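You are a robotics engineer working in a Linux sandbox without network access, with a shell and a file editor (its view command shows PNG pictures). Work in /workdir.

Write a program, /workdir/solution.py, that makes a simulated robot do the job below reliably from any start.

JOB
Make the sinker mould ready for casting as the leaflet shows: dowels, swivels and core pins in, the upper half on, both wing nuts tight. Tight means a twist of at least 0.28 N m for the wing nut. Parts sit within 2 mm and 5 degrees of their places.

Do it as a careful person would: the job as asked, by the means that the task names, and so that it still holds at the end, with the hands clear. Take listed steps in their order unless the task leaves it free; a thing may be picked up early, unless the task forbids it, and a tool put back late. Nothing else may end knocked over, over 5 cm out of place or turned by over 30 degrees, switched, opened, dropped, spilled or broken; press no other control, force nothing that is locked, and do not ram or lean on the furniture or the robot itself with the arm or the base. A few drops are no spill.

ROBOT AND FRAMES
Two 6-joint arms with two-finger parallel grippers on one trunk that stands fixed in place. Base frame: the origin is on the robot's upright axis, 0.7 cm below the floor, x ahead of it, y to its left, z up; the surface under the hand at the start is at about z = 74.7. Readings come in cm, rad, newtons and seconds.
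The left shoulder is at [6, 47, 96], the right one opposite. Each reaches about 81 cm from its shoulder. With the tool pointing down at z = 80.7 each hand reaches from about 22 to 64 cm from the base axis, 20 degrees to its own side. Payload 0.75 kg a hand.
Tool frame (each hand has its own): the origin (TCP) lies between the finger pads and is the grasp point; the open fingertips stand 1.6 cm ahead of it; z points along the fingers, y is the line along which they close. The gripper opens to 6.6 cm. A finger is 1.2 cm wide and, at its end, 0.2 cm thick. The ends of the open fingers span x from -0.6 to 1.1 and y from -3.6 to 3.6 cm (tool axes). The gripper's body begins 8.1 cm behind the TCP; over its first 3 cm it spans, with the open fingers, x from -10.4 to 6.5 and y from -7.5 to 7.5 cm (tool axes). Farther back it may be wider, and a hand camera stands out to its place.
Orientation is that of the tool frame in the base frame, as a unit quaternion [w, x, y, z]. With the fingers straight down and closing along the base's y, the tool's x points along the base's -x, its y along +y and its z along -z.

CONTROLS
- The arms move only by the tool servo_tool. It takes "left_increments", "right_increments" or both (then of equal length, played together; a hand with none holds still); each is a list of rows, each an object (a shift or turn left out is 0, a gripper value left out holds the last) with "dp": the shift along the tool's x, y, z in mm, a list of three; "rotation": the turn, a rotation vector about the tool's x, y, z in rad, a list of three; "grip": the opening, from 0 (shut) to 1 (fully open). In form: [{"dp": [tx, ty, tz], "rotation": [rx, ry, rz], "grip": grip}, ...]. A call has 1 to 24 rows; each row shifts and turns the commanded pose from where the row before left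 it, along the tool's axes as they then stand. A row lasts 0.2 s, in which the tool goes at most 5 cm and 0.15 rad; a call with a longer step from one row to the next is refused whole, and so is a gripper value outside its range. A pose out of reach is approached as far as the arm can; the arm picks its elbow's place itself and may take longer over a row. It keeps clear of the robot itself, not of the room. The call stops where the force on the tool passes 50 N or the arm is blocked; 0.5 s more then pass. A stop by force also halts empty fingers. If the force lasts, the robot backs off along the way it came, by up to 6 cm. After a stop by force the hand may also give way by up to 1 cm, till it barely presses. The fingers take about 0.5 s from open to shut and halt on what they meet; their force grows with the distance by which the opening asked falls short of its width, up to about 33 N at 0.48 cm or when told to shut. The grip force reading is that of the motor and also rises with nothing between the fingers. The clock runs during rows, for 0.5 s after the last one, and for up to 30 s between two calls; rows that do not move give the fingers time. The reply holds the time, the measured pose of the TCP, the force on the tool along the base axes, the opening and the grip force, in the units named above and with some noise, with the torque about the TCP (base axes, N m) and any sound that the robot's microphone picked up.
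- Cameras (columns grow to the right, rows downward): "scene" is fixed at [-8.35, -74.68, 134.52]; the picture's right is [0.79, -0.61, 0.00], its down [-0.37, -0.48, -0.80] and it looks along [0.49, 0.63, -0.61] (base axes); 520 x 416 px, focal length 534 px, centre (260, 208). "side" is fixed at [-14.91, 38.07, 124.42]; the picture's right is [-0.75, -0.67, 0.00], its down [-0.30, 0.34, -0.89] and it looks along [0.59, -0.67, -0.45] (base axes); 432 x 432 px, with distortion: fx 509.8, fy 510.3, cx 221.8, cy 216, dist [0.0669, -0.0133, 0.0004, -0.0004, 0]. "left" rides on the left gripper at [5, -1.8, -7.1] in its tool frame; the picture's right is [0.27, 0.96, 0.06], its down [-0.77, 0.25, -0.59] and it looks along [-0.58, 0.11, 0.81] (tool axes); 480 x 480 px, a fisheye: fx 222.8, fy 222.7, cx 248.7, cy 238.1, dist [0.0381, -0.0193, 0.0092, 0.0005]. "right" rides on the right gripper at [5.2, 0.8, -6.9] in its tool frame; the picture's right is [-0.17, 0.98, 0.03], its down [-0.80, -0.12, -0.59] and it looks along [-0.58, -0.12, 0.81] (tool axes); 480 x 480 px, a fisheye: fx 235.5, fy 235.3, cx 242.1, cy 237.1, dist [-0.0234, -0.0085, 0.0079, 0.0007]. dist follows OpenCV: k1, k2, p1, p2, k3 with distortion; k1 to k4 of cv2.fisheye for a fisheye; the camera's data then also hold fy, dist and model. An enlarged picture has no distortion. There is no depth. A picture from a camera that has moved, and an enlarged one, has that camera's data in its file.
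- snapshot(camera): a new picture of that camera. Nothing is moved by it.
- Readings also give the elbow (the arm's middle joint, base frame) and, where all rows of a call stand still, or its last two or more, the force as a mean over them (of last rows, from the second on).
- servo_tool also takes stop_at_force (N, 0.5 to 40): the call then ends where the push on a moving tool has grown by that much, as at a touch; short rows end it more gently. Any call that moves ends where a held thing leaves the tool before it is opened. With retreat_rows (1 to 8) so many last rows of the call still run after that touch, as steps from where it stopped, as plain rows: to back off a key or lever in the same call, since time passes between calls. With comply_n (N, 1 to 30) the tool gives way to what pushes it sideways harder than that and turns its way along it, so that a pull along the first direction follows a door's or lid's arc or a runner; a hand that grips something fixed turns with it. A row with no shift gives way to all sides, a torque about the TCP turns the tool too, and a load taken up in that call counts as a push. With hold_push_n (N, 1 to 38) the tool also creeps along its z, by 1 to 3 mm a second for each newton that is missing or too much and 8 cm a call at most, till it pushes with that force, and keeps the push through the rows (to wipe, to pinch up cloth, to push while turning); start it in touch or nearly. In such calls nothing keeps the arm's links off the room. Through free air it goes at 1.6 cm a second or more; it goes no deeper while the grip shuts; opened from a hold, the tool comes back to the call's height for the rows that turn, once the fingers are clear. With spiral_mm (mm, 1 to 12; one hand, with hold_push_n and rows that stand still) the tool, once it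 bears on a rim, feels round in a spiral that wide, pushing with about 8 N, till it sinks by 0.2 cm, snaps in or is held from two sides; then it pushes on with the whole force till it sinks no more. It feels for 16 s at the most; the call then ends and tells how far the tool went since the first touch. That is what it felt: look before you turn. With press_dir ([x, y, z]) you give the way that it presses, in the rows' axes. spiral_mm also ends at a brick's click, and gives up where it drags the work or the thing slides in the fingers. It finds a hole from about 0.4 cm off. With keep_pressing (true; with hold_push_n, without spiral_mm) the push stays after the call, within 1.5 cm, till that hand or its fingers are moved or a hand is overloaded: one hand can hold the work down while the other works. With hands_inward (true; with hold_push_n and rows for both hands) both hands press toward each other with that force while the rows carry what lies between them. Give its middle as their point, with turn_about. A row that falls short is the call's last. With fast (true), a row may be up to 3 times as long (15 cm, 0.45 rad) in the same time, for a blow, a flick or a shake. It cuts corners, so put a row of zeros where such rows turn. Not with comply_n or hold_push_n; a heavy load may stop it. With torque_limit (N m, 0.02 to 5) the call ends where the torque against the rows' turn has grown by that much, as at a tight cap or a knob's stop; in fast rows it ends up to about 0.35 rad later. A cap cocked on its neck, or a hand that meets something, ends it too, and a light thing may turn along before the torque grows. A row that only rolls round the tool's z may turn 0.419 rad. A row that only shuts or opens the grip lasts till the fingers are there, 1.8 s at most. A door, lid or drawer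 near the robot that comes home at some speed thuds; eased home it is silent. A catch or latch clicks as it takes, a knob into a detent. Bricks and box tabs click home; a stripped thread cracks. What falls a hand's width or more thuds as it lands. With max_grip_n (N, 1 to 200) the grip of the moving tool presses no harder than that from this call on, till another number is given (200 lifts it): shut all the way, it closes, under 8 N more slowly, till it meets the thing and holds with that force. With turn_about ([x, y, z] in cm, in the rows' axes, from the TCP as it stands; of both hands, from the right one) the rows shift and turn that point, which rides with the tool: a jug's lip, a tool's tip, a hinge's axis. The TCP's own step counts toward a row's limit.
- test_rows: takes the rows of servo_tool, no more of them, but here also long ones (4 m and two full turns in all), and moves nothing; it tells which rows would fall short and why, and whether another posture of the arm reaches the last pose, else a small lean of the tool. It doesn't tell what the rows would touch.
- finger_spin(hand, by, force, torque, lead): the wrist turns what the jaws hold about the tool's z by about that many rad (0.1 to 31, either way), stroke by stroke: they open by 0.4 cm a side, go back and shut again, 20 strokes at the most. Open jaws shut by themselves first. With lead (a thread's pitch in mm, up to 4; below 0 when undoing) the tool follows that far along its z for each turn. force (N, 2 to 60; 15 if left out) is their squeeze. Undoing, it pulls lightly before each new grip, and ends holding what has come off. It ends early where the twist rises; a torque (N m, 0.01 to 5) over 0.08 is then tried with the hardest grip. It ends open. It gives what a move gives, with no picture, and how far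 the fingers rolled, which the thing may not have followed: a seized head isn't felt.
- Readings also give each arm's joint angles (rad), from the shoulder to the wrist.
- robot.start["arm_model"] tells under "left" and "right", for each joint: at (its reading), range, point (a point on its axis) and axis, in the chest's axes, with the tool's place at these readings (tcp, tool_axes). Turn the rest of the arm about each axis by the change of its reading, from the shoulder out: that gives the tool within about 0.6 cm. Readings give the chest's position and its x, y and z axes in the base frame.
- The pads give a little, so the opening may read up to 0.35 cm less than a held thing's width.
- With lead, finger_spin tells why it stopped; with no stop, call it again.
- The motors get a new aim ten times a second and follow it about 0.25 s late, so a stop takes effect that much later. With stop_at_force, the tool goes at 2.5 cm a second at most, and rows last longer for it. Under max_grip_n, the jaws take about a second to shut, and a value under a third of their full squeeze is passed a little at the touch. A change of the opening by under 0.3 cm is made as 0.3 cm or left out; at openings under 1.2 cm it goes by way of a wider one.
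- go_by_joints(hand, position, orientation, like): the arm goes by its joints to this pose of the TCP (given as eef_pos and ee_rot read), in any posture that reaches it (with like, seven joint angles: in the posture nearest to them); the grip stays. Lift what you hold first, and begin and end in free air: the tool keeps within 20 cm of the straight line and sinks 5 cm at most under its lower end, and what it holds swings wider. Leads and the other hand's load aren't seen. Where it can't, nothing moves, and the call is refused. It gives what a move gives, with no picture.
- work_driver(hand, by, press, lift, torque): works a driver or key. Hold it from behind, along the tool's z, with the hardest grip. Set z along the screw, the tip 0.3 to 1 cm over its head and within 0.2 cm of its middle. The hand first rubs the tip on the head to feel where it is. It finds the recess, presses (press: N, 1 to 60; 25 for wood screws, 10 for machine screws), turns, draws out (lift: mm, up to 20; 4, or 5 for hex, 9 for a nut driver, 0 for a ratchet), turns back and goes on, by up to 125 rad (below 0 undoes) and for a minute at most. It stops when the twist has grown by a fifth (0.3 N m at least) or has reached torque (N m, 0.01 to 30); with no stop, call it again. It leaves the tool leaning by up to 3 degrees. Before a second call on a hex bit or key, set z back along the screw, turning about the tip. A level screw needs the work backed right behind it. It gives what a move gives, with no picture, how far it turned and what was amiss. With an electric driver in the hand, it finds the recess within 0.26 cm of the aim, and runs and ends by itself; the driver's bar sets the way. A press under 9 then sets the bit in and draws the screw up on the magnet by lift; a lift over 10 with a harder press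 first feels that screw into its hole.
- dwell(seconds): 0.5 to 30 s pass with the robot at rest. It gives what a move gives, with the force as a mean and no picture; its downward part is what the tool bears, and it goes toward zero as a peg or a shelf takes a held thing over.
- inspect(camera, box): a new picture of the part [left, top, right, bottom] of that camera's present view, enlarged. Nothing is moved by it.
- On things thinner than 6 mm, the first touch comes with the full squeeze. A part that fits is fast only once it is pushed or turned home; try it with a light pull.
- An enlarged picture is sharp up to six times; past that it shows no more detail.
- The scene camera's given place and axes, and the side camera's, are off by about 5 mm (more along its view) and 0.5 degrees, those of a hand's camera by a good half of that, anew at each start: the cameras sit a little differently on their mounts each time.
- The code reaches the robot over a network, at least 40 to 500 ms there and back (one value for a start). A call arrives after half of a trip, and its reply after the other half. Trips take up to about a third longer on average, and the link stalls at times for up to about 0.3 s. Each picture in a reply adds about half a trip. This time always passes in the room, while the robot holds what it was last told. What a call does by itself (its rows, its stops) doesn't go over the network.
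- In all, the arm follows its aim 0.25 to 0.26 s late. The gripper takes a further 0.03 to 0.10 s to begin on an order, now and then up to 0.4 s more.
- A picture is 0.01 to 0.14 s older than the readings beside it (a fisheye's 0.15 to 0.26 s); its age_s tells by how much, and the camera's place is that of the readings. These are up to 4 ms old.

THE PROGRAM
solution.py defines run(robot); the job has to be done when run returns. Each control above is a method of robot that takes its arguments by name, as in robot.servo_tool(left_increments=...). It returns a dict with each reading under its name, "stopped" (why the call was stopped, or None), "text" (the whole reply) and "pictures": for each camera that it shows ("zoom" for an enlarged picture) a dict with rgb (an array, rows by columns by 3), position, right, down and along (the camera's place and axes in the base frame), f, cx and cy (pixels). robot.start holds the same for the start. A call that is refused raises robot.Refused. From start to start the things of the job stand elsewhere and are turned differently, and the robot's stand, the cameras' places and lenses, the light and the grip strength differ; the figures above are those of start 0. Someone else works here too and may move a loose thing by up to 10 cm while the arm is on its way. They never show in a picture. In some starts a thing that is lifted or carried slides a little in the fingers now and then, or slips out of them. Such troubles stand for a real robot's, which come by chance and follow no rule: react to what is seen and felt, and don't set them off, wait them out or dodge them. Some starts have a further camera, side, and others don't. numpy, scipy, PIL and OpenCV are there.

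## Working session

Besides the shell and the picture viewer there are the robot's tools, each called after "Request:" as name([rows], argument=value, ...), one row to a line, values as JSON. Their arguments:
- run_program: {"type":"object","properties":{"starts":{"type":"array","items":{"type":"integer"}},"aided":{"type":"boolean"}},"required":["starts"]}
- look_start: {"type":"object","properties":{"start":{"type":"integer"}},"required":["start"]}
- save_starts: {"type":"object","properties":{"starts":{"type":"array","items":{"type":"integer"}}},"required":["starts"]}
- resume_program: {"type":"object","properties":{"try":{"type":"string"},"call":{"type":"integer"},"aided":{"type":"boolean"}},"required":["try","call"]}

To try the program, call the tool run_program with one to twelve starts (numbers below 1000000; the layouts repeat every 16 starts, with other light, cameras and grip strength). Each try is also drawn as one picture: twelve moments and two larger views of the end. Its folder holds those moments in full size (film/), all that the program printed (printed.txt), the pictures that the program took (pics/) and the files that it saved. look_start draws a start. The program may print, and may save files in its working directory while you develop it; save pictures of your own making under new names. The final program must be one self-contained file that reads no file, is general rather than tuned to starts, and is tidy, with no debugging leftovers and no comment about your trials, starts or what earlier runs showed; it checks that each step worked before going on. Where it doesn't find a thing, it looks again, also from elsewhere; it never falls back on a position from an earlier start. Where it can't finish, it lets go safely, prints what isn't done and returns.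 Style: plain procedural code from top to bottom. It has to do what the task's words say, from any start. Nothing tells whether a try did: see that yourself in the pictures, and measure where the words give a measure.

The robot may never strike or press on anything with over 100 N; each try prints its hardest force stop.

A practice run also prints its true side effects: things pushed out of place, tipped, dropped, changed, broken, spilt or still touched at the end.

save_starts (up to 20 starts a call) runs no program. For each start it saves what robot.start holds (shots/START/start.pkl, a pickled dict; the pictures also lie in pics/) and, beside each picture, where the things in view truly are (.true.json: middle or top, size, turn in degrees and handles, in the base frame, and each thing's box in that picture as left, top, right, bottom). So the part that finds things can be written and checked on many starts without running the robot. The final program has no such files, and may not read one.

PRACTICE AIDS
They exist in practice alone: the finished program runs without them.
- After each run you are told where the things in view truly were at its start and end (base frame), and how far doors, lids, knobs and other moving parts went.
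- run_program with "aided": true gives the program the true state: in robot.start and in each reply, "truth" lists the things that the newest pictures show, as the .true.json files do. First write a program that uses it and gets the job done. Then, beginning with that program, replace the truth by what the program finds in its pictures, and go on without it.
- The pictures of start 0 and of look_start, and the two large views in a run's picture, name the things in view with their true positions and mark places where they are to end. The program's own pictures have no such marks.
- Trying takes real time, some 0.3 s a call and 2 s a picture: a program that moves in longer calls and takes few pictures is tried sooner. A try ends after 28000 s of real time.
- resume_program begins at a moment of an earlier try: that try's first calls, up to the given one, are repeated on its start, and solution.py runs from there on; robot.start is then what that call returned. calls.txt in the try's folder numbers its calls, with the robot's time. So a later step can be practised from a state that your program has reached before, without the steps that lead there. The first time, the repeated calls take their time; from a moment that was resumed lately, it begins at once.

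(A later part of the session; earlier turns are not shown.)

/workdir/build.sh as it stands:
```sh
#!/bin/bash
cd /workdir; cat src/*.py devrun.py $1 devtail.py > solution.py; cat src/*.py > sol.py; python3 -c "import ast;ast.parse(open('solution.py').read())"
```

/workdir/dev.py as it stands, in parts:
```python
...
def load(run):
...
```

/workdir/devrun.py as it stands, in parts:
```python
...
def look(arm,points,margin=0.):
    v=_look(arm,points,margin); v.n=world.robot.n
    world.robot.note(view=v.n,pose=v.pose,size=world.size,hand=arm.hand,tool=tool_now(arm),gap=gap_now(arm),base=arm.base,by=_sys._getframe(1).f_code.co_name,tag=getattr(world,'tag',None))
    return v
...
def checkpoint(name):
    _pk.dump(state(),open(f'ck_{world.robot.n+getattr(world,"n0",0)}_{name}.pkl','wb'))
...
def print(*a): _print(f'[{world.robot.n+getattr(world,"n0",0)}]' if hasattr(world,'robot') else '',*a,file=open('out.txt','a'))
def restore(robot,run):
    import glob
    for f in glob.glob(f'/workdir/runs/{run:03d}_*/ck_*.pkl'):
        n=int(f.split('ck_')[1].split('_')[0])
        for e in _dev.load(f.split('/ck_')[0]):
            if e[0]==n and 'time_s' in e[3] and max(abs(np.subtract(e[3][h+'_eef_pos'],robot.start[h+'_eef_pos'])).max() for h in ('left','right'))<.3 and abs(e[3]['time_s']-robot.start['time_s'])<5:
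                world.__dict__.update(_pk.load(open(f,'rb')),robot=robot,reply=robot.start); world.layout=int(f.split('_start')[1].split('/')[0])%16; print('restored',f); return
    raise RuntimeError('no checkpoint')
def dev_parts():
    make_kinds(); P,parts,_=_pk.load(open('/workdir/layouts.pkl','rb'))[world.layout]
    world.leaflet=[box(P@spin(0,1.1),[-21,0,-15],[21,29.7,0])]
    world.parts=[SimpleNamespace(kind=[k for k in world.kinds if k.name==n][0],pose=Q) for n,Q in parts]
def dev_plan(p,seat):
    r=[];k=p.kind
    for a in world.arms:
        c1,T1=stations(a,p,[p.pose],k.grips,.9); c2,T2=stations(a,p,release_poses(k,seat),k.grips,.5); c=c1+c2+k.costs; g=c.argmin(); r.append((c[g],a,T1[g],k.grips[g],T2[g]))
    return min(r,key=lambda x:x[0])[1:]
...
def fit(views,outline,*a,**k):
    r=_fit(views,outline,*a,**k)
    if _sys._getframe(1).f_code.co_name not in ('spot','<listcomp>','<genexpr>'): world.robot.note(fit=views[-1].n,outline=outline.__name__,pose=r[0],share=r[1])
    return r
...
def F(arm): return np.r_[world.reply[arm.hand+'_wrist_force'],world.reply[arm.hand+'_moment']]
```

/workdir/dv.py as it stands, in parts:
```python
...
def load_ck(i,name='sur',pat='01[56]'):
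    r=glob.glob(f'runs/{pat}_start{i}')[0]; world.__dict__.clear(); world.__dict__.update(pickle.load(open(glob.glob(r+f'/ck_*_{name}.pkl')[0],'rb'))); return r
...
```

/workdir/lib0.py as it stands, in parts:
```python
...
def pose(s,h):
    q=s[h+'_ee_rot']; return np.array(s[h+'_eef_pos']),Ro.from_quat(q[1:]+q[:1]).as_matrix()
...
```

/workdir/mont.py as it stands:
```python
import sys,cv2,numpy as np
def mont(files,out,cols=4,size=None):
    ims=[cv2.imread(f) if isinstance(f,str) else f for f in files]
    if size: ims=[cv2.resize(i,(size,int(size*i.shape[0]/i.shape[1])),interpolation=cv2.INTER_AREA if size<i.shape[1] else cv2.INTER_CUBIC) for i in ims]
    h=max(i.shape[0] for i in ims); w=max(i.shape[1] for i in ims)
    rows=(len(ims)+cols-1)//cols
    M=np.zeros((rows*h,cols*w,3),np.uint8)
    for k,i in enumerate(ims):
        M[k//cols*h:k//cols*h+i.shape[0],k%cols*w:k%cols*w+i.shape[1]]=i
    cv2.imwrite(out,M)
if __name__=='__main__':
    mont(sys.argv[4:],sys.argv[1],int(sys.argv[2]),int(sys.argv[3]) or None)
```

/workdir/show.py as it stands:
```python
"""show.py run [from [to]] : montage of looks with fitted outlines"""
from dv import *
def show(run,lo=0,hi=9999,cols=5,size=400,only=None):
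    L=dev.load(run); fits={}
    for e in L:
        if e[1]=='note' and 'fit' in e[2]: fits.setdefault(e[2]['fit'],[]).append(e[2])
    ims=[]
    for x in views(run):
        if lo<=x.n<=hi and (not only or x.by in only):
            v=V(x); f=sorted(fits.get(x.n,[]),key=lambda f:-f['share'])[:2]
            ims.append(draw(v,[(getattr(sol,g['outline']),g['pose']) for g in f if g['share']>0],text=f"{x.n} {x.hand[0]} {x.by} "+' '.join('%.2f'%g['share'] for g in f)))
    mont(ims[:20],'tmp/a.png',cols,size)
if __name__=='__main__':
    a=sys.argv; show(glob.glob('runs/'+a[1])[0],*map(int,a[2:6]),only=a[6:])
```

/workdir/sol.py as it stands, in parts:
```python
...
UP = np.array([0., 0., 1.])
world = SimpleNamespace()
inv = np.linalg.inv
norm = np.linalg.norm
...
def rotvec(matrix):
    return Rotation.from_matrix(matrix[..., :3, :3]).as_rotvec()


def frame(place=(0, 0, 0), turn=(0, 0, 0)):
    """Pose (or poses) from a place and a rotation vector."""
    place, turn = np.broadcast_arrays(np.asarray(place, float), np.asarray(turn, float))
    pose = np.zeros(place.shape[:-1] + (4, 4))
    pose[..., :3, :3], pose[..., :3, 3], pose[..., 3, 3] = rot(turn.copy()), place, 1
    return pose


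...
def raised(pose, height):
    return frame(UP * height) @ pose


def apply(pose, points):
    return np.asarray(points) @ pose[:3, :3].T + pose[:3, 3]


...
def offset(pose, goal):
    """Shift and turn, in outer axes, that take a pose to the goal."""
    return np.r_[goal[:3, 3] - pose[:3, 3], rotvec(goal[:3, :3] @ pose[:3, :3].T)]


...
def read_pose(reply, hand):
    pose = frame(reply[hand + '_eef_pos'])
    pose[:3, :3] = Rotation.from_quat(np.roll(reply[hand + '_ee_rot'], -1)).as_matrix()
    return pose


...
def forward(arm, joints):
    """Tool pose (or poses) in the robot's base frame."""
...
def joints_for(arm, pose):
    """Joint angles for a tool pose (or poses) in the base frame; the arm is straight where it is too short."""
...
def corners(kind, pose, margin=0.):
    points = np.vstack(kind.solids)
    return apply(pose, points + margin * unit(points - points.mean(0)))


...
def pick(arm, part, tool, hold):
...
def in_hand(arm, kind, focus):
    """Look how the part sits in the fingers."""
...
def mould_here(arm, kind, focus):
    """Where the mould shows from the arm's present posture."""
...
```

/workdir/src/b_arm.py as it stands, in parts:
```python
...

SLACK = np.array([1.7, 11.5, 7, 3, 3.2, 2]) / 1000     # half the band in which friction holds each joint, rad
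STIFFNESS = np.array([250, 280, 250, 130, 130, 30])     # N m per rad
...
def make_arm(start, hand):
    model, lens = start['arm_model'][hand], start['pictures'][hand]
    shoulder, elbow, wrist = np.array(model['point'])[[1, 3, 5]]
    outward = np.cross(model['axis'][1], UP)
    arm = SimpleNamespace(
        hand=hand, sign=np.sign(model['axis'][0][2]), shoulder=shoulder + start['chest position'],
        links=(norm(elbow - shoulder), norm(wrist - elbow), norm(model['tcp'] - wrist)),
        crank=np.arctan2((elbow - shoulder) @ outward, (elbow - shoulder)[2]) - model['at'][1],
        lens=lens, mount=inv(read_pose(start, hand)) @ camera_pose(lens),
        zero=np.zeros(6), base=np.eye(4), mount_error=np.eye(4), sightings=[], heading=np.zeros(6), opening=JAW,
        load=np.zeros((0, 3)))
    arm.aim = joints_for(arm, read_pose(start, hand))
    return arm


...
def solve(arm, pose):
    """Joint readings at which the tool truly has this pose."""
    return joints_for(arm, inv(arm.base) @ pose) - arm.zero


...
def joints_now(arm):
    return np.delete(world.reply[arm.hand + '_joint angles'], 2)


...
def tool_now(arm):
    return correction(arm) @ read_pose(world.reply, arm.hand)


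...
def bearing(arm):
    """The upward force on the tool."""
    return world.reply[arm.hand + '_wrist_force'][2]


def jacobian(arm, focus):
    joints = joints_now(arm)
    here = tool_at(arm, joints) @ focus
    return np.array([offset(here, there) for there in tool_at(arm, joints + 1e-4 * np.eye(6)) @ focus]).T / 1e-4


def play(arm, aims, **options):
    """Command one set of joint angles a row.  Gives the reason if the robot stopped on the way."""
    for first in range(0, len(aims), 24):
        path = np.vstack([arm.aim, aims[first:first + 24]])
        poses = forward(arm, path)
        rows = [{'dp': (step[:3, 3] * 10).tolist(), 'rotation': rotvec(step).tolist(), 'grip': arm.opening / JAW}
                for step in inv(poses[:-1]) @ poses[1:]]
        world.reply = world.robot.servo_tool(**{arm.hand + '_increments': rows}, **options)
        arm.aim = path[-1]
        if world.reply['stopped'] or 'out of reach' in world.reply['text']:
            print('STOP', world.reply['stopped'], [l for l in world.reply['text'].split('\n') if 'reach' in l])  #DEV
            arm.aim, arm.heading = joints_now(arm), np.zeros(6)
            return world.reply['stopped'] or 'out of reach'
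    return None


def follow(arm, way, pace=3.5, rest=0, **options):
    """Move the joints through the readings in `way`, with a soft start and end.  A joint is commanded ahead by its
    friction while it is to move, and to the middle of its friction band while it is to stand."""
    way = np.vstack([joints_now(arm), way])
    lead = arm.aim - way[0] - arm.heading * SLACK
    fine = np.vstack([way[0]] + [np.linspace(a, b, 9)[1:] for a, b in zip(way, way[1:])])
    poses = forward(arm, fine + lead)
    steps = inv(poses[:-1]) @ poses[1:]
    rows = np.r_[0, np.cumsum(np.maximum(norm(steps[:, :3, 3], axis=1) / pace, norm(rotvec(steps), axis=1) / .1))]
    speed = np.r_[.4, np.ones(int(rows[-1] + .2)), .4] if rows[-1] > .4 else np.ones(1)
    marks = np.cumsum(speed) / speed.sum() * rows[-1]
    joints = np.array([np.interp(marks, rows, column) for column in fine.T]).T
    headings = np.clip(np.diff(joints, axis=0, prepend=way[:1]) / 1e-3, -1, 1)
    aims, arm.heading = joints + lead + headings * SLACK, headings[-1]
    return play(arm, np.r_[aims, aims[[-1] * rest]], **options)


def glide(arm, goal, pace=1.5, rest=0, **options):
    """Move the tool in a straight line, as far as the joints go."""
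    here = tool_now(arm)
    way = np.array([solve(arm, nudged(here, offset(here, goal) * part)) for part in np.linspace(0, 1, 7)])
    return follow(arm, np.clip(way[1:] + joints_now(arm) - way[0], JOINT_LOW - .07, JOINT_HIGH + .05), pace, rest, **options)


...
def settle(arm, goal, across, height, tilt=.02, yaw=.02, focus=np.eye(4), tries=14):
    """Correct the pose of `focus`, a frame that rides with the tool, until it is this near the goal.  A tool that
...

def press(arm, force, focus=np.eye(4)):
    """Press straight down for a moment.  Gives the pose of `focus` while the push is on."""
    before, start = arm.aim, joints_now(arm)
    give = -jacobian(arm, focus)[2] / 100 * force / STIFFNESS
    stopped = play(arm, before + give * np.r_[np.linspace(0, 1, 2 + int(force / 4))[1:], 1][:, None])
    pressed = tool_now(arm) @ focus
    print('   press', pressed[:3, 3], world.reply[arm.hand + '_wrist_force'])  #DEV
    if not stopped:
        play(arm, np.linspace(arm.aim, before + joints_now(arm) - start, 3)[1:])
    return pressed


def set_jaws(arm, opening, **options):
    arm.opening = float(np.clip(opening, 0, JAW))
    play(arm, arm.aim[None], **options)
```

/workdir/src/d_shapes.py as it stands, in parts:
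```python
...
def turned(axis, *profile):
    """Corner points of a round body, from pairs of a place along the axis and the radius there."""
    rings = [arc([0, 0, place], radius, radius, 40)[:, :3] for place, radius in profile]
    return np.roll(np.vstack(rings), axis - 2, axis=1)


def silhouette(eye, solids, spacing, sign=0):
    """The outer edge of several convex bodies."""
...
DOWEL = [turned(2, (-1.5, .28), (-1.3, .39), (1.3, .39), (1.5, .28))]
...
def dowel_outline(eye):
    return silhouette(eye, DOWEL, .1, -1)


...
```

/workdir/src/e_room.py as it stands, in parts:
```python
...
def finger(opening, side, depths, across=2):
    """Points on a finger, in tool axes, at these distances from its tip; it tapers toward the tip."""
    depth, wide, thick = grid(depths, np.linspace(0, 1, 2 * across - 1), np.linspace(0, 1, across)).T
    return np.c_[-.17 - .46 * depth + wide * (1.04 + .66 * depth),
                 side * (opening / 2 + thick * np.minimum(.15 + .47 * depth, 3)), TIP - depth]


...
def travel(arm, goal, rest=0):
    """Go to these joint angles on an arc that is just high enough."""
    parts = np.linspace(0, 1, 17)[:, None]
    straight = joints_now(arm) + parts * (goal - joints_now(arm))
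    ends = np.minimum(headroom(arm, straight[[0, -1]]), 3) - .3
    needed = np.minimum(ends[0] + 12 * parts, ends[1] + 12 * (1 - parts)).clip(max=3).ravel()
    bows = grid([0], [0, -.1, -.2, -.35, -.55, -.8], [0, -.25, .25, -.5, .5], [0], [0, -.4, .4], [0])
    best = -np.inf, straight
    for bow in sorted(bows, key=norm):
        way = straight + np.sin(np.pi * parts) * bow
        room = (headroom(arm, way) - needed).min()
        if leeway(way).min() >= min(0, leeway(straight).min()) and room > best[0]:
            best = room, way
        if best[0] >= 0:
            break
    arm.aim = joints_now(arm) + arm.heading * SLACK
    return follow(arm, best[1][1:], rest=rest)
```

View /workdir/tmp/a.png

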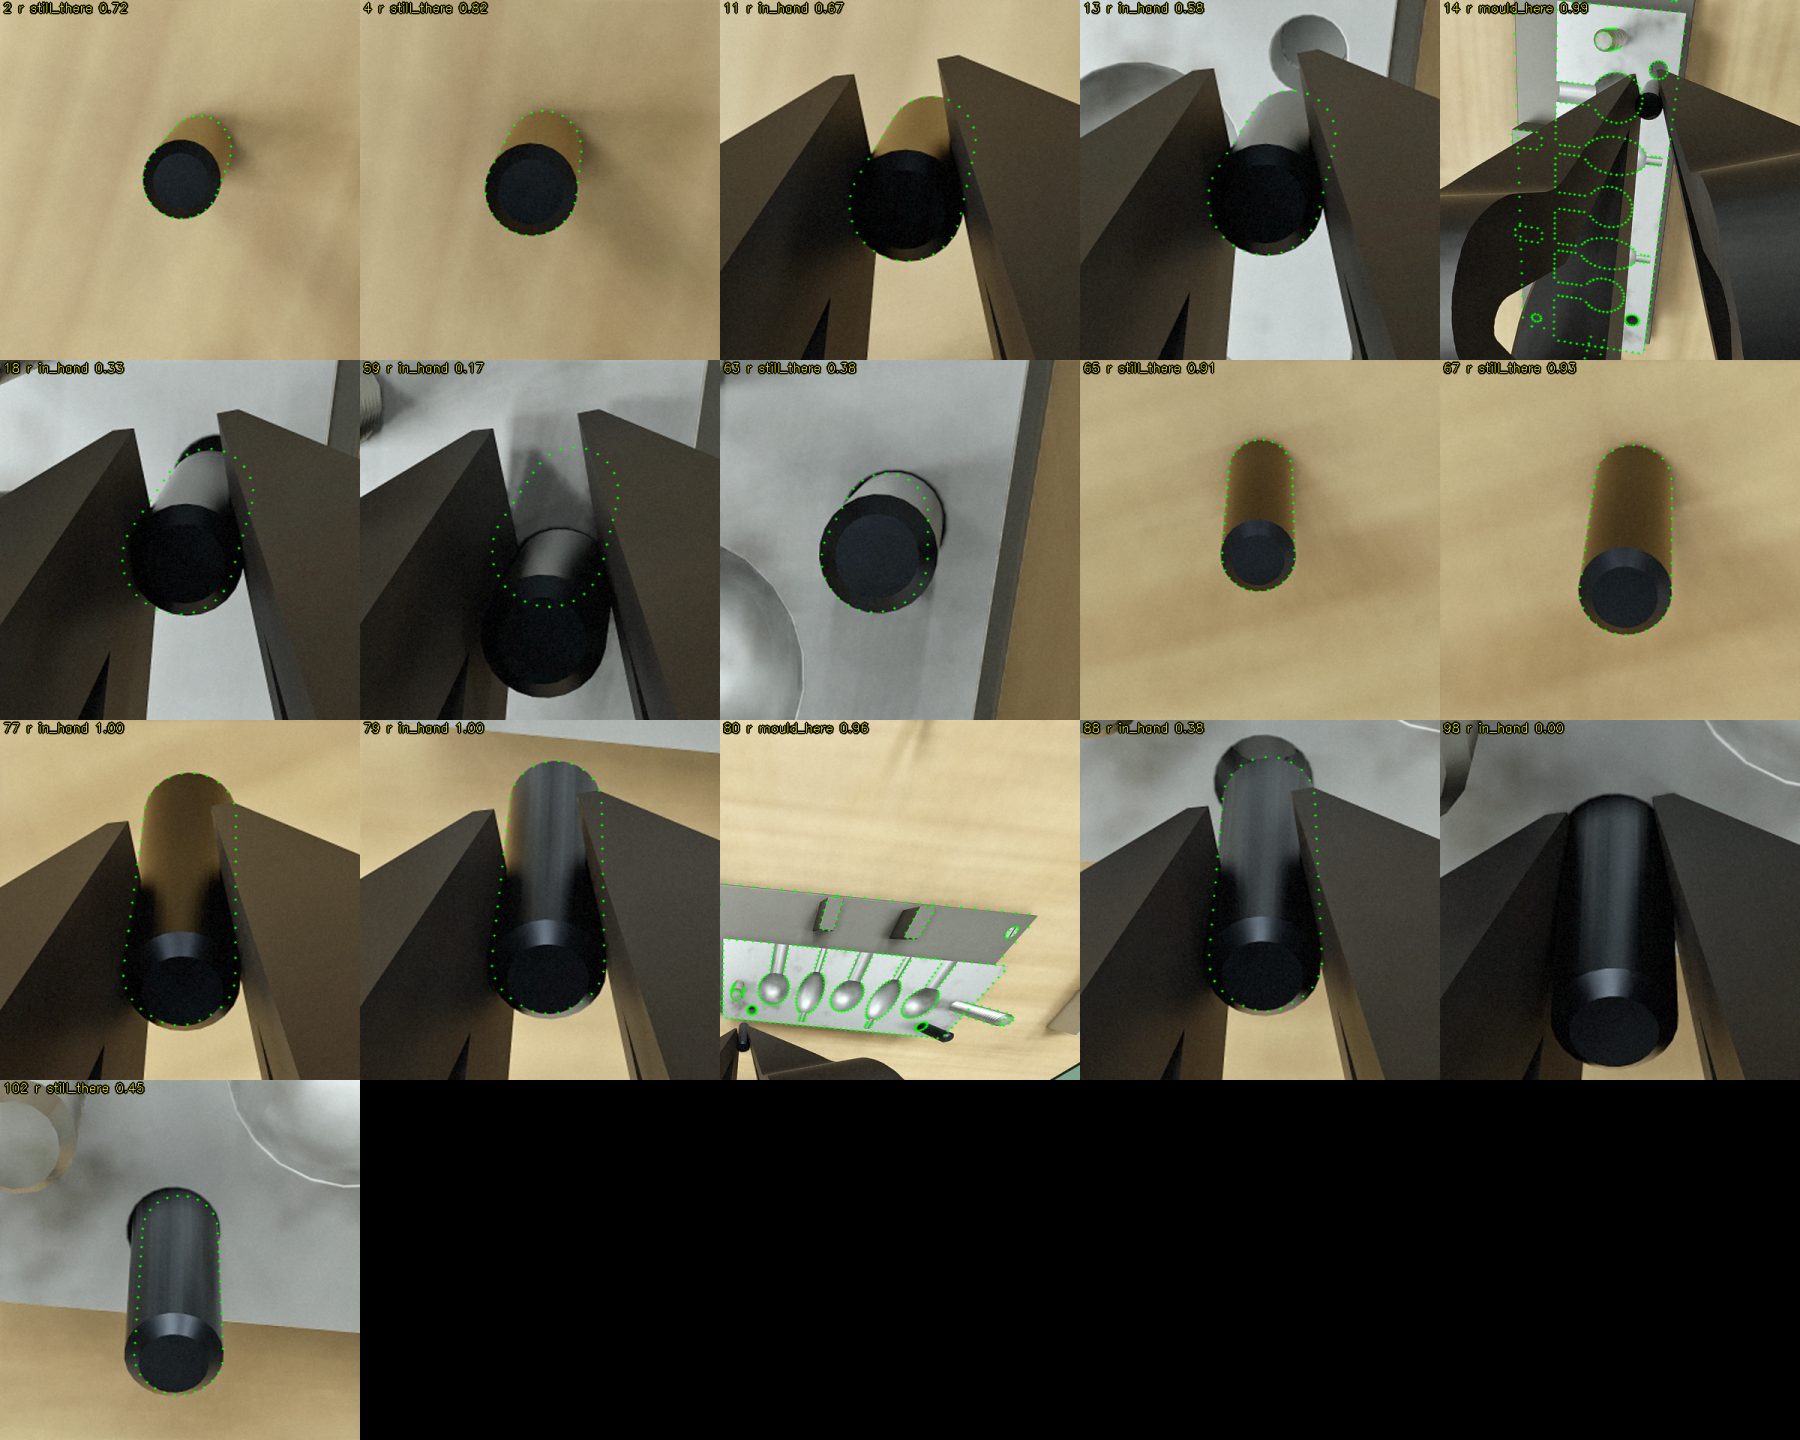

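```bash
cd /workdir && cat > t12.py <<'E'
from dv import *
load_ck(0); arm=world.arms[1]; L=dev.load('runs/017_start0'); C=forward(arm,arm.aim); q0=None
for e in L:
    if e[1]=='servo_tool' and e[0]<60:
        for r in e[2]['right_increments']: C=C@frame(np.array(r['dp'])/10,r['rotation'])
        q=np.delete(e[3]['right_joint angles'],2); q=joints_for(arm,read_pose(e[3],'right')); a=joints_for(arm,C)
        if q0 is not None and e[0]>13: print(e[0],len(e[2]['right_increments']),'q',q[1:5].round(2),'dq',((q-q0)*1000).round(1)[:5],'da',((a-a0)*1000).round(1)[:5],'a-q',((a-q)*1000).round(1)[:5],e[3]['right_wrist_force'])
        q0=q;a0=a
print([e for e in L if e[0]==56 and e[1]=='servo_tool'][0][3]['text'])
E
python3 t12.py
```

```text
15 3 q [0.93 0.95 0.32 1.15] dq [  4.8  50.  -10.7   7.7 -42.5] da [  6.9  48.2  -2.   15.  -44.5] a-q [ 6.5  4.9 -1.6 23.7  1.7] [-0.4, -0.7, 1.0]
16 1 q [0.93 0.96 0.32 1.16] dq [-0.6  1.4  9.   1.   5.8] da [ -1.2 -11.3  22.7  -7.7  -2.4] a-q [ 5.9 -7.7 12.2 15.  -6.5] [0.4, 0.3, 1.7]
17 1 q [0.93 0.96 0.32 1.15] dq [ 0.3 -0.6  2.8 -2.6 -8.5] da [-0.1 -0.1 -6.9 -1.8 -3.5] a-q [ 5.5 -7.1  2.5 15.7 -1.5] [1.5, 1.7, 0.4]
19 3 q [0.96 0.93 0.32 1.18] dq [ -2.5  23.1 -34.1   4.7  26.5] da [ -1.9  34.3 -29.1   7.8  20.1] a-q [ 6.1  4.   7.5 18.8 -7.8] [-4.8, -4.1, 5.1]
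20 1 q [0.96 0.92 0.31 1.18] dq [ 2.   1.  -4.4 -6.9  7.6] da [  2.5 -36.2  19.2  -9.6   5.8] a-q [  6.6 -33.2  31.1  16.1  -9.6] [1.5, 2.7, -5.0]
21 1 q [0.96 0.91 0.31 1.2 ] dq [  0.4  -0.9 -14.   -0.8  14.1] da [ -1.5  11.3 -21.   -2.1   9.8] a-q [  4.7 -21.   24.1  14.7 -14. ] [-2.9, -2.0, 0.5]
22 1 q [0.96 0.93 0.31 1.18] dq [  0.7  -0.7  15.4  -2.  -15.3] da [ 0.2  0.2 17.2 -2.  -7.3] a-q [  4.1 -20.1  25.9  14.7  -5.9] [3.8, 3.0, 5.2]
23 1 q [0.96 0.92 0.31 1.2 ] dq [-0.1  0.8 -9.5 -3.3 14.6] da [ -0.2  -0.2 -20.3  -2.3  15. ] a-q [  4.  -21.1  15.2  15.7  -5.6] [-1.5, -1.9, 1.0]
24 1 q [0.96 0.92 0.31 1.2 ] dq [ 0.4 -1.1 -0.5 -0.9  3.3] da [ 0.1  0.1  6.9  5.1 -8.1] a-q [  3.7 -20.   22.6  21.7 -16.9] [1.9, 1.4, 0.6]
25 1 q [0.95 0.92 0.31 1.19] dq [-0.2 -1.4  4.1  0.9 -6. ] da [ 0.  -0.   0.  -0.9 -3.1] a-q [  3.9 -18.5  18.5  19.9 -14.1] [2.1, 1.9, -0.5]
26 1 q [0.96 0.92 0.31 1.19] dq [ 0.2  1.8 -0.7 -0.7 -5.2] da [ 0.  -0.   0.   0.9 -1.9] a-q [  3.6 -20.3  19.2  21.6 -10.8] [1.6, 1.6, -0.1]
27 3 q [0.96 0.93 0.32 1.18] dq [-4.  -0.4  9.1 13.  -8.6] da [ -3.2   3.2  27.3  14.2 -25. ] a-q [  4.4 -16.7  37.4  22.8 -27.2] [1.4, 0.7, 4.2]
28 1 q [0.95 0.94 0.32 1.17] dq [  0.2  -4.9  12.7   2.3 -12.9] da [  3.7 -26.1   6.1 -10.    7. ] a-q [  7.9 -37.9  30.8  10.6  -7.3] [5.1, 4.8, 0.6]
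29 1 q [0.95 0.94 0.31 1.17] dq [  3.    1.1  -4.5 -10.3   4.1] da [ -1.7  11.3 -21.6  -2.   11.7] a-q [  3.2 -27.7  13.7  19.    0.3] [1.7, 3.0, -3.6]
30 1 q [0.95 0.92 0.31 1.19] dq [  0.1   0.1 -12.3  -3.9  20.9] da [-0.1 -0.1 -7.7 -1.1 10.4] a-q [  3.  -27.9  18.3  21.7 -10.2] [0.0, -0.2, 0.0]
31 1 q [0.95 0.93 0.31 1.18] dq [-1.4 -2.   6.3  5.  -8. ] da [ 0.1  0.1  6.9  7.6 -9.6] a-q [  4.5 -25.9  18.9  24.2 -11.8] [3.7, 2.1, -0.4]
32 1 q [0.95 0.93 0.32 1.18] dq [-1.6  2.8  0.7  4.9 -5.3] da [ 0.   0.   0.   1.3 -2. ] a-q [  6.1 -28.7  18.2  20.7  -8.5] [4.6, 3.4, -0.8]
33 1 q [0.95 0.93 0.32 1.18] dq [ 0.7 -0.3  0.9 -2.  -1.4] da [ -0.1  -0.1 -11.1  -0.7  12.3] a-q [  5.3 -28.5   6.2  21.9   5.3] [2.9, 2.8, -0.7]
34 1 q [0.95 0.93 0.32 1.18] dq [-0.9 -0.8 -0.4  3.1  2.1] da [-0.  -0.  -4.7  1.1  6.7] a-q [  6.2 -27.8   1.8  20.    9.9] [3.8, 3.0, -2.5]
35 1 q [0.95 0.91 0.32 1.21] dq [  0.    0.4 -17.8   0.3  27.8] da [-0.  -0.  -3.   0.   4.1] a-q [  6.1 -28.2  16.7  19.7 -13.8] [-1.9, -1.3, -1.4]
36 1 q [0.95 0.93 0.32 1.19] dq [  0.6  -0.9  12.9  -0.5 -18.9] da [  0.2   0.2  22.4  -0.9 -20.9] a-q [  5.8 -27.   26.2  19.3 -15.9] [4.6, 2.4, 1.3]
37 3 q [0.95 0.94 0.32 1.17] dq [  0.1   2.2   9.2  -0.8 -19.3] da [  1.5  17.1  13.   -0.1 -25. ] a-q [  7.2 -12.1  29.9  20.1 -21.6] [-0.2, -1.1, 5.2]
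38 2 q [0.95 0.95 0.32 1.16] dq [  0.8  -7.7  15.    0.3 -11.6] da [  0.2 -33.2 -12.5  -4.7  18.3] a-q [  6.6 -37.5   2.4  15.1   8.2] [10.3, 9.5, -6.4]
39 1 q [0.94 0.94 0.31 1.17] dq [ 0.6 -1.7 -8.6 -3.8 15. ] da [ -0.5  11.4 -11.   -1.5  11. ] a-q [  5.6 -24.4  -0.   17.3   4.2] [0.7, 1.6, -0.4]
40 1 q [0.95 0.94 0.32 1.18] dq [-1.   0.9 -2.6  3.4  4.4] da [ 0.1  0.1  6.9  6.5 -8.4] a-q [  6.6 -25.3   9.5  20.5  -8.6] [4.3, 2.6, -0.2]
41 1 q [0.95 0.94 0.32 1.17] dq [-0.4  0.6  3.5 -0.1 -8.1] da [ 0.   0.  -0.  -1.8 -2.7] a-q [  7.  -25.8   6.   18.8  -3.2] [4.4, 3.5, -1.3]
42 3 q [0.95 0.94 0.32 1.17] dq [ 0.2 -0.4 -5.8  1.3  0.3] da [ 1.2 22.7 -9.   1.3 -5.7] a-q [ 8.  -2.7  2.7 18.8 -9.2] [-3.2, -2.0, 0.1]
43 1 q [0.95 0.92 0.32 1.19] dq [ -0.3   1.7 -14.5  -2.3  21.2] da [  0.5 -24.7  -4.   -6.8  18.3] a-q [  8.8 -29.2  13.2  14.4 -12. ] [1.6, 1.1, -0.9]
44 1 q [0.94 0.95 0.32 1.16] dq [ -1.5  -2.8  29.6   6.4 -32.8] da [ -0.3  11.7  23.7   8.  -16.6] a-q [ 10.  -14.6   7.2  15.9   4.3] [6.0, 4.1, 3.5]
45 1 q [0.94 0.94 0.32 1.18] dq [  0.3   0.5 -11.   -0.3  18.2] da [ -0.2  -0.2 -19.8   0.3  14.6] a-q [  9.5 -15.4  -1.5  16.5   0.7] [-1.1, -0.9, 0.2]
46 1 q [0.94 0.94 0.32 1.17] dq [-0.  -0.8  1.2  0.1 -0.4] da [ 0.1  0.1  6.9 -1.6 -8.9] a-q [  9.6 -14.5   4.1  14.9  -7.8] [-0.1, -0.2, 0.1]
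47 1 q [0.95 0.94 0.32 1.17] dq [ 0.5  2.2 -3.3 -0.1 -5.3] da [ 0.   0.  -0.   0.5 -3. ] a-q [  9.2 -16.7   7.5  15.5  -5.5] [2.1, 0.8, 0.7]
48 1 q [0.95 0.94 0.32 1.17] dq [ 1.2 -0.7  1.4 -6.3  4. ] da [ 0.   0.  -0.  -4.   8.9] a-q [  7.9 -16.    6.1  17.8  -0.6] [1.3, -0.5, -0.6]
49 1 q [0.94 0.95 0.32 1.16] dq [ -1.5  -1.4   7.3   5.2 -10.8] da [-0.   0.   0.   6.7 -8.1] a-q [  9.4 -14.6  -1.2  19.3   2.1] [3.5, 2.4, -1.6]
50 3 q [0.95 0.94 0.32 1.17] dq [ 2.1  6.6 -9.8 -5.9  5.6] da [  2.8  24.3 -15.   -7.8   3.6] a-q [10.1  3.1 -6.5 17.4  0. ] [-5.3, -6.2, 3.3]
51 3 q [0.96 0.94 0.32 1.17] dq [-0.4  4.9 -2.3  0.3 -2.8] da [ -0.8  11.1  13.2   8.7 -14.5] a-q [  9.7   9.3   9.   25.8 -11.6] [-6.7, -8.0, 11.5]
52 4 q [0.96 0.94 0.33 1.15] dq [ -2.2   0.4   6.5  17.4 -11.3] da [  0.5  10.9   8.3   4.  -13.8] a-q [ 12.4  19.9  10.8  12.4 -14.2] [-4.3, -5.5, 14.4]
53 4 q [0.97 0.93 0.33 1.16] dq [  4.   11.9 -11.4  -7.    2.6] da [  3.1  15.2  -5.  -17.   -8.2] a-q [ 11.5  23.3  17.2   2.4 -24.9] [-8.9, -7.9, 19.8]
54 4 q [0.98 0.93 0.32 1.14] dq [  3.5  12.4  -1.4  -4.4 -11.9] da [ -2.3   8.5  19.7  -2.7 -16. ] a-q [  5.8  19.4  38.3   4.  -29.1] [-5.9, -5.5, 20.0]
55 4 q [0.98 0.93 0.32 1.14] dq [-0.5 -0.9  2.7  1.  -3.4] da [ 0.5 21.2 12.3 -4.3  1.3] a-q [  6.8  41.4  47.9  -1.3 -24.4] [-4.1, -5.1, 34.1]
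56 2 q [0.97 0.94 0.32 1.13] dq [ 0.6 -4.7  9.2  0.  -8.8] da [ -0.6 -23.1  -9.4   4.3  -6.2] a-q [  5.7  23.   29.3   3.  -21.8] [-4.1, -2.7, 22.0]
57 7 q [0.97 0.95 0.33 1.13] dq [-0.5 -2.8  6.8  2.1 -7.4] da [ 1.1 42.4 24.7 -8.4  2.8] a-q [  7.3  68.2  47.2  -7.6 -11.7] [-3.3, -3.5, 42.4]
58 2 q [0.97 0.96 0.33 1.12] dq [ 0.2 -4.1  8.3  2.1 -7.8] da [ -2.1 -46.3 -15.9   9.5 -11.7] a-q [  5.   26.   23.   -0.3 -15.5] [-4.0, -1.5, 20.3]
time_s: 238.6
left_eef_pos: [34.51, 47.26, 100.05]
left_ee_rot: [0.076, -0.001, 0.997, -0.005]
left_wrist_force: [3.3, -0.1, 1.2]
left_moment: [0.0, 0.1, -0.01]
left_finger_gap: 6.6
left_gripper_force: 0.0
left_joint angles: [-0.017, -0.319, 0.0, 2.11, 0.012, 1.201, -0.017]
left_elbow: [2.19, 46.92, 126.4]
right_eef_pos: [48.16, -5.92, 78.79]
right_ee_rot: [-0.13, 0.616, 0.772, 0.086]
right_wrist_force: [-4.1, -2.7, 22.0]
right_moment: [-0.1, 0.14, 0.04]
right_finger_gap: 0.62
right_gripper_force: 33.0
right_joint angles: [0.675, 0.974, 0.0, 0.942, 0.325, 1.131, 1.897]
right_elbow: [27.99, -29.4, 107.91]
right joints allow a turn about the tool's z of: [1.047, -4.887]
chest position: [-0.05, 0.01, 96.01]
chest axes: [[1.0, 0.0, 0.0005], [0.0, 1.0, 0.0001], [-0.0005, -0.0001, 1.0]]
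```

```bash
cd /workdir && python3 - <<'E'
s=open('src/b_arm.py').read()
s=s.replace("[1.7, 11.5, 7, 3, 3.2, 2]","[1.7, 13, 7.5, 3, 3.2, 2]")
s=s.replace("        load=np.zeros((0, 3)))","        lead=np.zeros(6), tare=0., load=np.zeros((0, 3)))")
s=s.replace("""    return world.reply[arm.hand + '_wrist_force'][2]
""","""    return world.reply[arm.hand + '_wrist_force'][2] - arm.tare
""")
i=s.index('def follow(');j=s.index('def glide(')
s=s[:i]+'''def follow(arm, way, pace=3.5, rest=0, **options):
    """Move the joints through the readings in `way`, with a soft start and end.  A joint is commanded ahead by its
    friction while it is to move, and to the middle of its friction band while it is to stand.  What it trails by
    beyond that is noted whenever the tool is in free air."""
    way = np.vstack([joints_now(arm), way])
    fine = np.vstack([way[0]] + [np.linspace(a, b, 9)[1:] for a, b in zip(way, way[1:])])
    poses = forward(arm, fine + arm.lead)
    steps = inv(poses[:-1]) @ poses[1:]
    rows = np.r_[0, np.cumsum(np.maximum(norm(steps[:, :3, 3], axis=1) / pace, norm(rotvec(steps), axis=1) / .1))]
    speed = np.r_[.4, np.ones(int(rows[-1] + .2)), .4] if rows[-1] > .4 else np.ones(1)
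    marks = np.cumsum(speed) / speed.sum() * rows[-1]
    joints = np.array([np.interp(marks, rows, column) for column in fine.T]).T
    headings = np.clip(np.diff(joints, axis=0, prepend=way[:1]) / 1e-3, -1, 1)
    aims, arm.heading = joints + arm.lead + headings * SLACK, headings[-1]
    stopped = play(arm, np.r_[aims, aims[[-1] * rest]], **options)
    if abs(bearing(arm)) < 3.5 or tool_now(arm)[2, 3] > 8:
        arm.lead = arm.aim - joints_now(arm) - arm.heading * SLACK
    return stopped


'''+s[j:]
s=s.replace("arm.aim, arm.heading = joints_now(arm), np.zeros(6)","arm.aim, arm.heading = joints_now(arm) + arm.lead, np.zeros(6)")
i=s.index('def press(');j=s.index('def set_jaws(')
s=s[:i]+'''def press(arm, goal, force, focus=np.eye(4)):
    """Aim `focus` at the goal and press it straight down for a moment.  Gives its pose while the push is on."""
    joints = joints_now(arm) + solve(arm, goal @ inv(focus)) - solve(arm, tool_now(arm)) + arm.lead
    give = -jacobian(arm, focus)[2] / 100 * force / STIFFNESS
    stopped = play(arm, np.linspace(arm.aim, joints + give + np.clip(give, -SLACK, SLACK), 3 + int(force / 4))[1:])
    pressed = tool_now(arm) @ focus
    print('   press', force, offset(goal, pressed)[:3], pressed[2, 3].round(3), world.reply[arm.hand + '_wrist_force'])  #DEV
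    if not stopped:
        arm.heading = np.zeros(6)
        play(arm, np.linspace(arm.aim, joints_now(arm) + arm.lead, 4)[1:])
    return pressed


'''+s[j:]
open('src/b_arm.py','w').write(s)
s=open('src/e_room.py').read()
s=s.replace("    arm.aim = joints_now(arm) + arm.heading * SLACK\n","    arm.aim, arm.lead = arm.aim - arm.lead, np.zeros(6)\n")
open('src/e_room.py','w').write(s)
s=open('src/d_shapes.py').read()
s=s.replace("""    return silhouette(eye, DOWEL, .1, -1)
""","""    return silhouette(eye, DOWEL, .1)


def seated_dowel_outline(eye):
    return silhouette(eye, [turned(2, (1.3, .39), (1.5, .28))], .06)
""")
open('src/d_shapes.py','w').write(s)
s=open('devrun.py').read()
s=s.replace("print('restored',f); return","print('restored',f); [a.__dict__.update({'lead':np.zeros(6),'tare':0.}|a.__dict__) for a in world.arms]; return")
open('devrun.py','w').write(s)
E
cat > x4.py <<'E'
def run(robot):
    restore(robot,15); dev_parts()
    ps=sorted([p for p in world.parts if p.kind is world.dowel],key=lambda p:p.pose[0,3])
    for p,seat in zip(ps,world.dowel.seats):
        arm,T1,hold,T2=dev_plan(p,seat); k=p.kind
        focus=pick(arm,p,T1,hold); focus=in_hand(arm,k,focus)
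        goal=T2@inv(hold); goal[:3,3]=seat[:3,3]*[1,1,0]; end=frame(-UP*1.5*world.size)
        travel(arm,solve(arm,raised(goal,2.5)@inv(focus@end)),1)
        focus=in_hand(arm,k,focus); goal=mould_here(arm,k,focus)@goal
        for attempt in range(5):
            glide(arm,raised(goal,.5)@inv(focus@end))
            settle(arm,raised(goal,.3),.1,.2,focus=focus@end,yaw=.1)
            glide(arm,raised(goal,-.25)@inv(focus@end),.4)
            e=offset(goal,tool_now(arm)@focus@end); print('down',e,F(arm))
            if press(arm,raised(goal,-.25),10,focus@end)[2,3]<-.22: break
        press(arm,raised(goal,-.6),14,focus@end)
        set_jaws(arm,3); arm.load=np.zeros((0,3)); glide(arm,raised(goal,2.5)@inv(focus@end),rest=1)
        def top():
            vs=[]
            for sh in ([0,0,0],[-3,0,0]):
                glide(arm,raised(goal,2.5)@inv(focus@end)@frame(sh),rest=1); vs.append(look(arm,corners(k,raised(seat,.7),.4)))
            r=max((fit(vs,seated_dowel_outline,raised(seat,z),[.1,.1,.3,.01,.01,.01]) for z in (0,.3,.6,.9,1.2)),key=lambda r:r[1]); print('top',offset(seat,r[0])[:3]/world.size,r[1]); return r[0][2,3]+1.5*world.size
        z=top()
        tool=raised(goal,2.5)@inv(focus@end); pts=finger(0,0,[0]); tip=frame(pts[np.argmin(apply(tool,pts)[:,2]+[0,-.06,0][0]*0+.1*abs(pts[:,0]-.35))])
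        aim=tool@tip; aim[:3,3]=goal[:3,3]+UP*z
        arm.opening=0; glide(arm,raised(aim,.7)@inv(tip)); settle(arm,raised(aim,.3),.1,.2,focus=tip,yaw=.1); settle(arm,raised(aim,-.05),.08,.1,focus=tip,yaw=.1)
        for f in (5,15,25,35,38):
            aim[2,3]=press(arm,aim,f,tip)[2,3]
        glide(arm,raised(aim,1.5)@inv(tip)); arm.opening=3; top()
        p.pose=seat
    checkpoint('dow')
E
./build.sh x4.py
```

```text
(no output)
```

Request:
resume_program(try="015_start0", call=81)

```text
start 0: the program ran to its end; ended at 301 s after 100 calls; force stops 2, the hardest at 61 N; side effects: none; picture: runs/018_start0/film.png
truly, at the start (base frame, cm): upper mould half middle [39.0, 8.0, 75.5], turned 17.0 degrees; black dowel pin middle [32.4, -3.9, 76.1], turned -64.0 degrees; black dowel pin middle [45.1, -43.2, 76.1], turned -10.0 degrees; brass swivel middle [32.4, -8.0, 75.1], turned 121.0 degrees; brass swivel middle [39.0, 2.5, 75.1], turned -68.0 degrees; brass swivel middle [44.6, -25.8, 75.1], turned 66.0 degrees; red core pin middle [40.9, -30.7, 75.3], turned -97.0 degrees; red core pin middle [33.3, -47.1, 75.3], turned 170.0 degrees; wing nut middle [33.0, -12.7, 75.6], turned 6.0 degrees; wing nut middle [36.2, -41.1, 75.6], turned 156.0 degrees; dowel block middle [47.8, -33.5, 75.3], turned -137.0 degrees; red hook tin middle [36.9, -66.7, 75.5], turned -58.0 degrees; leaflet middle [68.4, -22.9, 87.9], turned -88.0 degrees
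truly, at the end (base frame, cm): upper mould half middle [39.0, 8.0, 75.5], turned 17.0 degrees; black dowel pin middle [48.1, -5.7, 77.9], turned -78.0 degrees; black dowel pin middle [47.3, -19.5, 77.4], turned 23.0 degrees; brass swivel middle [32.4, -8.0, 75.1], turned 121.0 degrees; brass swivel middle [39.0, 2.5, 75.1], turned -68.0 degrees; brass swivel middle [44.6, -25.8, 75.1], turned 66.0 degrees; red core pin middle [40.9, -30.7, 75.3], turned -97.0 degrees; red core pin middle [33.3, -47.1, 75.3], turned 170.0 degrees; wing nut middle [33.0, -12.7, 75.6], turned 6.0 degrees; wing nut middle [36.2, -41.1, 75.6], turned 156.0 degrees; dowel block middle [47.8, -33.5, 75.3], turned -137.0 degrees; leaflet middle [68.4, -22.9, 87.9], turned -88.0 degrees; silver thumb nut middle [42.3, 46.3, 75.6], turned -74.0 degrees; silver thumb nut middle [48.7, 45.4, 75.6], turned -74.0 degrees; washer rest middle [51.9, 60.5, 75.3], turned -93.0 degrees; boat reel frame middle [49.8, 77.9, 79.3], turned -93.0 degrees
CRASH kpoint
    _pk.dump(state(),open(f'ck_{world.robot.n+getattr(world,"n0",0)}_{name}.pkl','wb'))
    ~~~~~~~~^^^^^^^^^^^^^^^^^^^^^^^^^^^^^^^^^^^^^^^^^^^^^^^^^^^^^^^^^^^^^^^^^^^^^^^^^^^
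_pickle.PicklingError: Can't pickle <function dowel_outline at 0x7f88572c3c40>: import of module '<run_path>' failed
```

```bash
cd /workdir && cat runs/018_start0/out.txt; python3 show.py 018_start0 0 999 4 300 top
```

```text
[0] restored /workdir/runs/015_start0/ck_81_sur.pkl
[2]  seen dowel [-0.105 -0.07   0.053  0.004  0.017 -0.011] 0.81
[4]  seen dowel [ 0.092  0.001  0.038 -0.004 -0.006 -0.111] 0.85
[4]    settle [-0.155 -0.131 -0.124] [ 0.  -0.2 -6. ] 1.1
[5]    settle [ 0.087 -0.005 -0.115] [ 0.5  0.2 -2.3] 0.8
[6]    settle [ 0.01  -0.018 -0.055] [ 0.9  0.8 -0.6] 0.2
[7]    settle [-0.099  0.109 -0.197] [ 0.2  0.2 -0. ] 1.3
[8]    settle [-0.048  0.029 -0.089] [-0.3 -0.4  0. ] -0.7
[9]    settle [-0.003 -0.1   -0.03 ] [-0.5 -0.5  0.2] -0.9
[10]    settle [ 0.122 -0.025 -0.081] [-0.4 -0.7  0.4] 0.1
[11]    settle [ 0.028  0.071 -0.069] [-0.2 -0.6  0.2] -0.8
[12]  gripped 0.59 0.7326033557547913 [ 0.071 -0.056 -0.05 ] [-0.029 -0.062  0.06   0.005  0.007 -0.006]
[14]  held [ 0.029  0.011  0.012 -0.008 -0.    -0.003] 0.67 0.59
[16]  held [-0.047 -0.    -0.012 -0.004  0.002 -0.003] 0.67 0.59
[17]  mould [ 0.01  -0.052 -0.052  0.    -0.002  0.   ] 1.0
[18]    settle [-0.181  0.075 -0.249] [-0.2  0.1 -0.1] 0.3
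[19]    settle [-0.031 -0.061 -0.253] [-0.1 -0.1  0.8] 0.0
[20]    settle [ 0.028 -0.112 -0.214] [-0.3 -0.2  1. ] 0.8
[21]    settle [0.001 0.041 0.154] [-0.1 -0.4  1.2] -0.2
[22] down [-0.004  0.004 -0.116  0.001  0.005  0.004] [-2.6  -2.8   1.5   0.04 -0.11  0.  ]
[23]    press 10 [ 0.     0.    -0.087] -0.399 [5.4, 4.9, 10.2]
[25]    press 14 [ 0.029 -0.002  0.044] -0.618 [0.4, 1.0, 16.9]
[32] top [-0.002 -0.056  1.12 ] 0.5444444444444444
[33]    settle [ 0.028 -0.244 -0.941] [-0.7 -0.  -0.1] 0.5
[34]    settle [-0.019  0.036 -0.123] [-0.2 -0.3  1.3] -0.3
[34]    settle [-0.019  0.036 -0.473] [-0.2 -0.3  1.3] -0.3
[35]    settle [ 0.016  0.006 -0.335] [-0.1 -0.5  1.9] -0.4
[36]    settle [ 0.076 -0.09  -0.188] [-0.1 -0.7  2.8] 0.2
[37]    settle [ 0.079 -0.106 -0.048] [-0.4 -0.9  2.5] -1.0
[38]    settle [-0.007  0.018 -0.035] [-0.2 -0.5  2.3] 0.5
[39]    press 5 [ 0.314 -0.254 -0.314] 2.084 [-4.6, -3.1, 7.9]
[41]    press 15 [ 0.607 -1.024 -2.06 ] 0.023 [-3.8, -3.7, 8.3]
[43]    press 25 [ 0.609 -0.981 -0.038] -0.015 [-17.1, -17.7, 36.9]
[45] STOP stopped in row 10 (right hand): the force on the tool passed its limit at 61 N (the readings are from after the stop); the commanded pose is now the measured one []
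[45]    press 35 [ 0.615 -1.28   0.089] 0.075 [-1.6, -1.3, 0.4]
[46] STOP stopped in row 11 (right hand): the force on the tool passed its limit at 58 N (the readings are from after the stop); the commanded pose is now the measured one []
[46]    press 38 [ 0.535 -1.12  -0.006] 0.069 [-0.6, -0.2, 4.9]
[51] top [0.036 0.041 0.005] 0.3258426966292135
[53]  seen dowel [-0.012 -0.081  0.087 -0.025  0.011 -0.111] 0.9
[55]  seen dowel [-0.    -0.06   0.107  0.004 -0.002 -0.025] 0.91
[55]    settle [-0.052 -0.14  -0.041] [ 0.3 -0.2 -1.6] 1.2
[56]    settle [-0.073  0.108 -0.044] [ 0.2 -0.1 -0.2] 1.4
[57]    settle [ 0.008  0.062 -0.025] [-0.  -0.3  0.1] 0.5
[58]  gripped 0.59 0.7326033557547913 [ 0.063 -0.008 -0.024] [-0.008 -0.052  0.025  0.     0.005 -0.001]
[60]  held [ 0.022 -0.003 -0.001  0.002 -0.003  0.003] 1.0 0.59
[62]  held [-0.019  0.014  0.006 -0.015 -0.023  0.003] 0.92 0.59
[63]  mould [ 0.015 -0.024  0.023  0.002  0.001 -0.   ] 0.96
[64]    settle [-0.049 -0.084 -0.177] [-0.1 -0.2  0.1] -0.1
[65] down [-0.002  0.167  0.137  0.006 -0.     0.002] [-3.6  -2.6   7.2  -0.01 -0.03  0.02]
[66]    press 10 [-0.025  0.236  0.357] 0.127 [0.9, -0.5, 16.9]
[68]    settle [-0.046  0.061  0.123] [ 0.3  0.3 -0.1] -0.9
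[69] down [-0.092  0.062  0.127 -0.     0.001  0.002] [-1.3  -2.5   4.3  -0.08  0.13  0.02]
[70]    press 10 [ 0.024 -0.042 -0.153] -0.383 [0.5, 0.0, 10.5]
[72]    press 14 [ 0.014 -0.074 -0.012] -0.592 [0.1, -0.2, 17.3]
[79] top [ 0.01  -0.041  0.868] 0.5681818181818182
[80]    settle [-0.239 -0.23   0.054] [ 0.3  0.2 -0.1] -0.7
[81]    settle [-0.116 -0.019  0.081] [ 0.8 -0.   0.8] -0.5
[82]    settle [ 0.012 -0.111  0.082] [ 0.6 -0.5  0.9] -1.2
[83]    settle [0.075 0.065 0.079] [ 1.  -0.6  0.9] -1.2
[83]    settle [ 0.075  0.065 -0.271] [ 1.  -0.6  0.9] -1.2
[84]    settle [-0.097  0.102 -0.03 ] [ 0.9 -0.2  0.8] -0.3
[85]    settle [ 0.005  0.064 -0.   ] [ 0.8 -0.6  0.9] -0.2
[86]    press 5 [ 0.064  0.029 -0.075] 2.169 [1.4, 0.7, 7.3]
[88]    press 15 [ 0.053  0.045 -0.011] 2.159 [1.7, -0.2, 15.6]
[90]    press 25 [ 0.244 -0.008 -0.17 ] 1.988 [2.5, 2.0, 21.5]
[92]    press 35 [ 0.22   0.027 -0.15 ] 1.838 [3.8, 2.2, 27.7]
[94]    press 38 [ 0.167 -0.008 -0.249] 1.589 [1.0, 0.1, 29.4]
[100] top [ 0.036 -0.026 -0.027] 0.3409090909090909
[100] Traceback (most recent call last):
  File "solution.py", line 984, in run
    try: _run(_dev.Rec(robot))
         ~~~~^^^^^^^^^^^^^^^^^
  File "solution.py", line 979, in run
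    checkpoint('dow')
    ~~~~~~~~~~^^^^^^^
  File "solution.py", line 910, in checkpoint
    _pk.dump(state(),open(f'ck_{world.robot.n+getattr(world,"n0",0)}_{name}.pkl','wb'))
    ~~~~~~~~^^^^^^^^^^^^^^^^^^^^^^^^^^^^^^^^^^^^^^^^^^^^^^^^^^^^^^^^^^^^^^^^^^^^^^^^^^^
_pickle.PicklingError: Can't pickle <function dowel_outline at 0x7f88572c3c40>: import of module '<run_path>' failed

[100] real 89 cpu 4
```

```bash
cd /workdir && cat > t12.py <<'E'
from dv import *
n=0
for r in sorted(glob.glob('runs/*')):
    try: L=[e for e in dev.load(r) if e[1]!='note']
    except Exception: continue
    for p,e,nx in zip(L,L[1:],L[2:]):
        t=e[3].get('text','')
        if 'out of reach' in t:
            n+=1
            if n<4 or '017' in r:
                print(r,e[0],[l for l in t.split('\n') if 'reach' in l or 'command' in l],e[3]['stopped'])
                if '017' in r: print([(x[3]['right_eef_pos'],x[3]['right_wrist_force'],x[3]['right_joint angles']) for x in (p,e,nx)],e[2],np.sum([x['dp'] for x in nx[2]['right_increments']],0))
print(n)
E
python3 t12.py
```

```text
runs/006_start0 13 ["right hand out of reach, approached as far as the arm can: row 22 (row 22: the arm would meet the robot's body; short by 1.0 cm and 0.105 rad)"] None
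runs/006_start0 14 ["right hand out of reach, approached as far as the arm can: row 1 (row 1: the arm would meet the robot's body; short by 0.9 cm and 0.105 rad)"] None
runs/006_start0 15 ["right hand out of reach, approached as far as the arm can: row 1 (row 1: the arm would meet the robot's body; short by 1.3 cm and 0.105 rad)"] None
runs/017_start0 60 ["right hand out of reach, approached as far as the arm can: row 1 (row 1: the arm can't take that pose from this posture; short by 0.0 cm and 0.052 rad)"] NoneTraceback (most recent call last):
  File "/workdir/t12.py", line 12, in <module>
    if '017' in r: print([(x[3]['right_eef_pos'],x[3]['right_wrist_force'],x[3]['right_joint angles']) for x in (p,e,nx)],e[2],np.sum([x['dp'] for x in nx[2]['right_increments']],0))
                           ~~~~^^^^^^^^^^^^^^^^^
KeyError: 'right_eef_pos'
```

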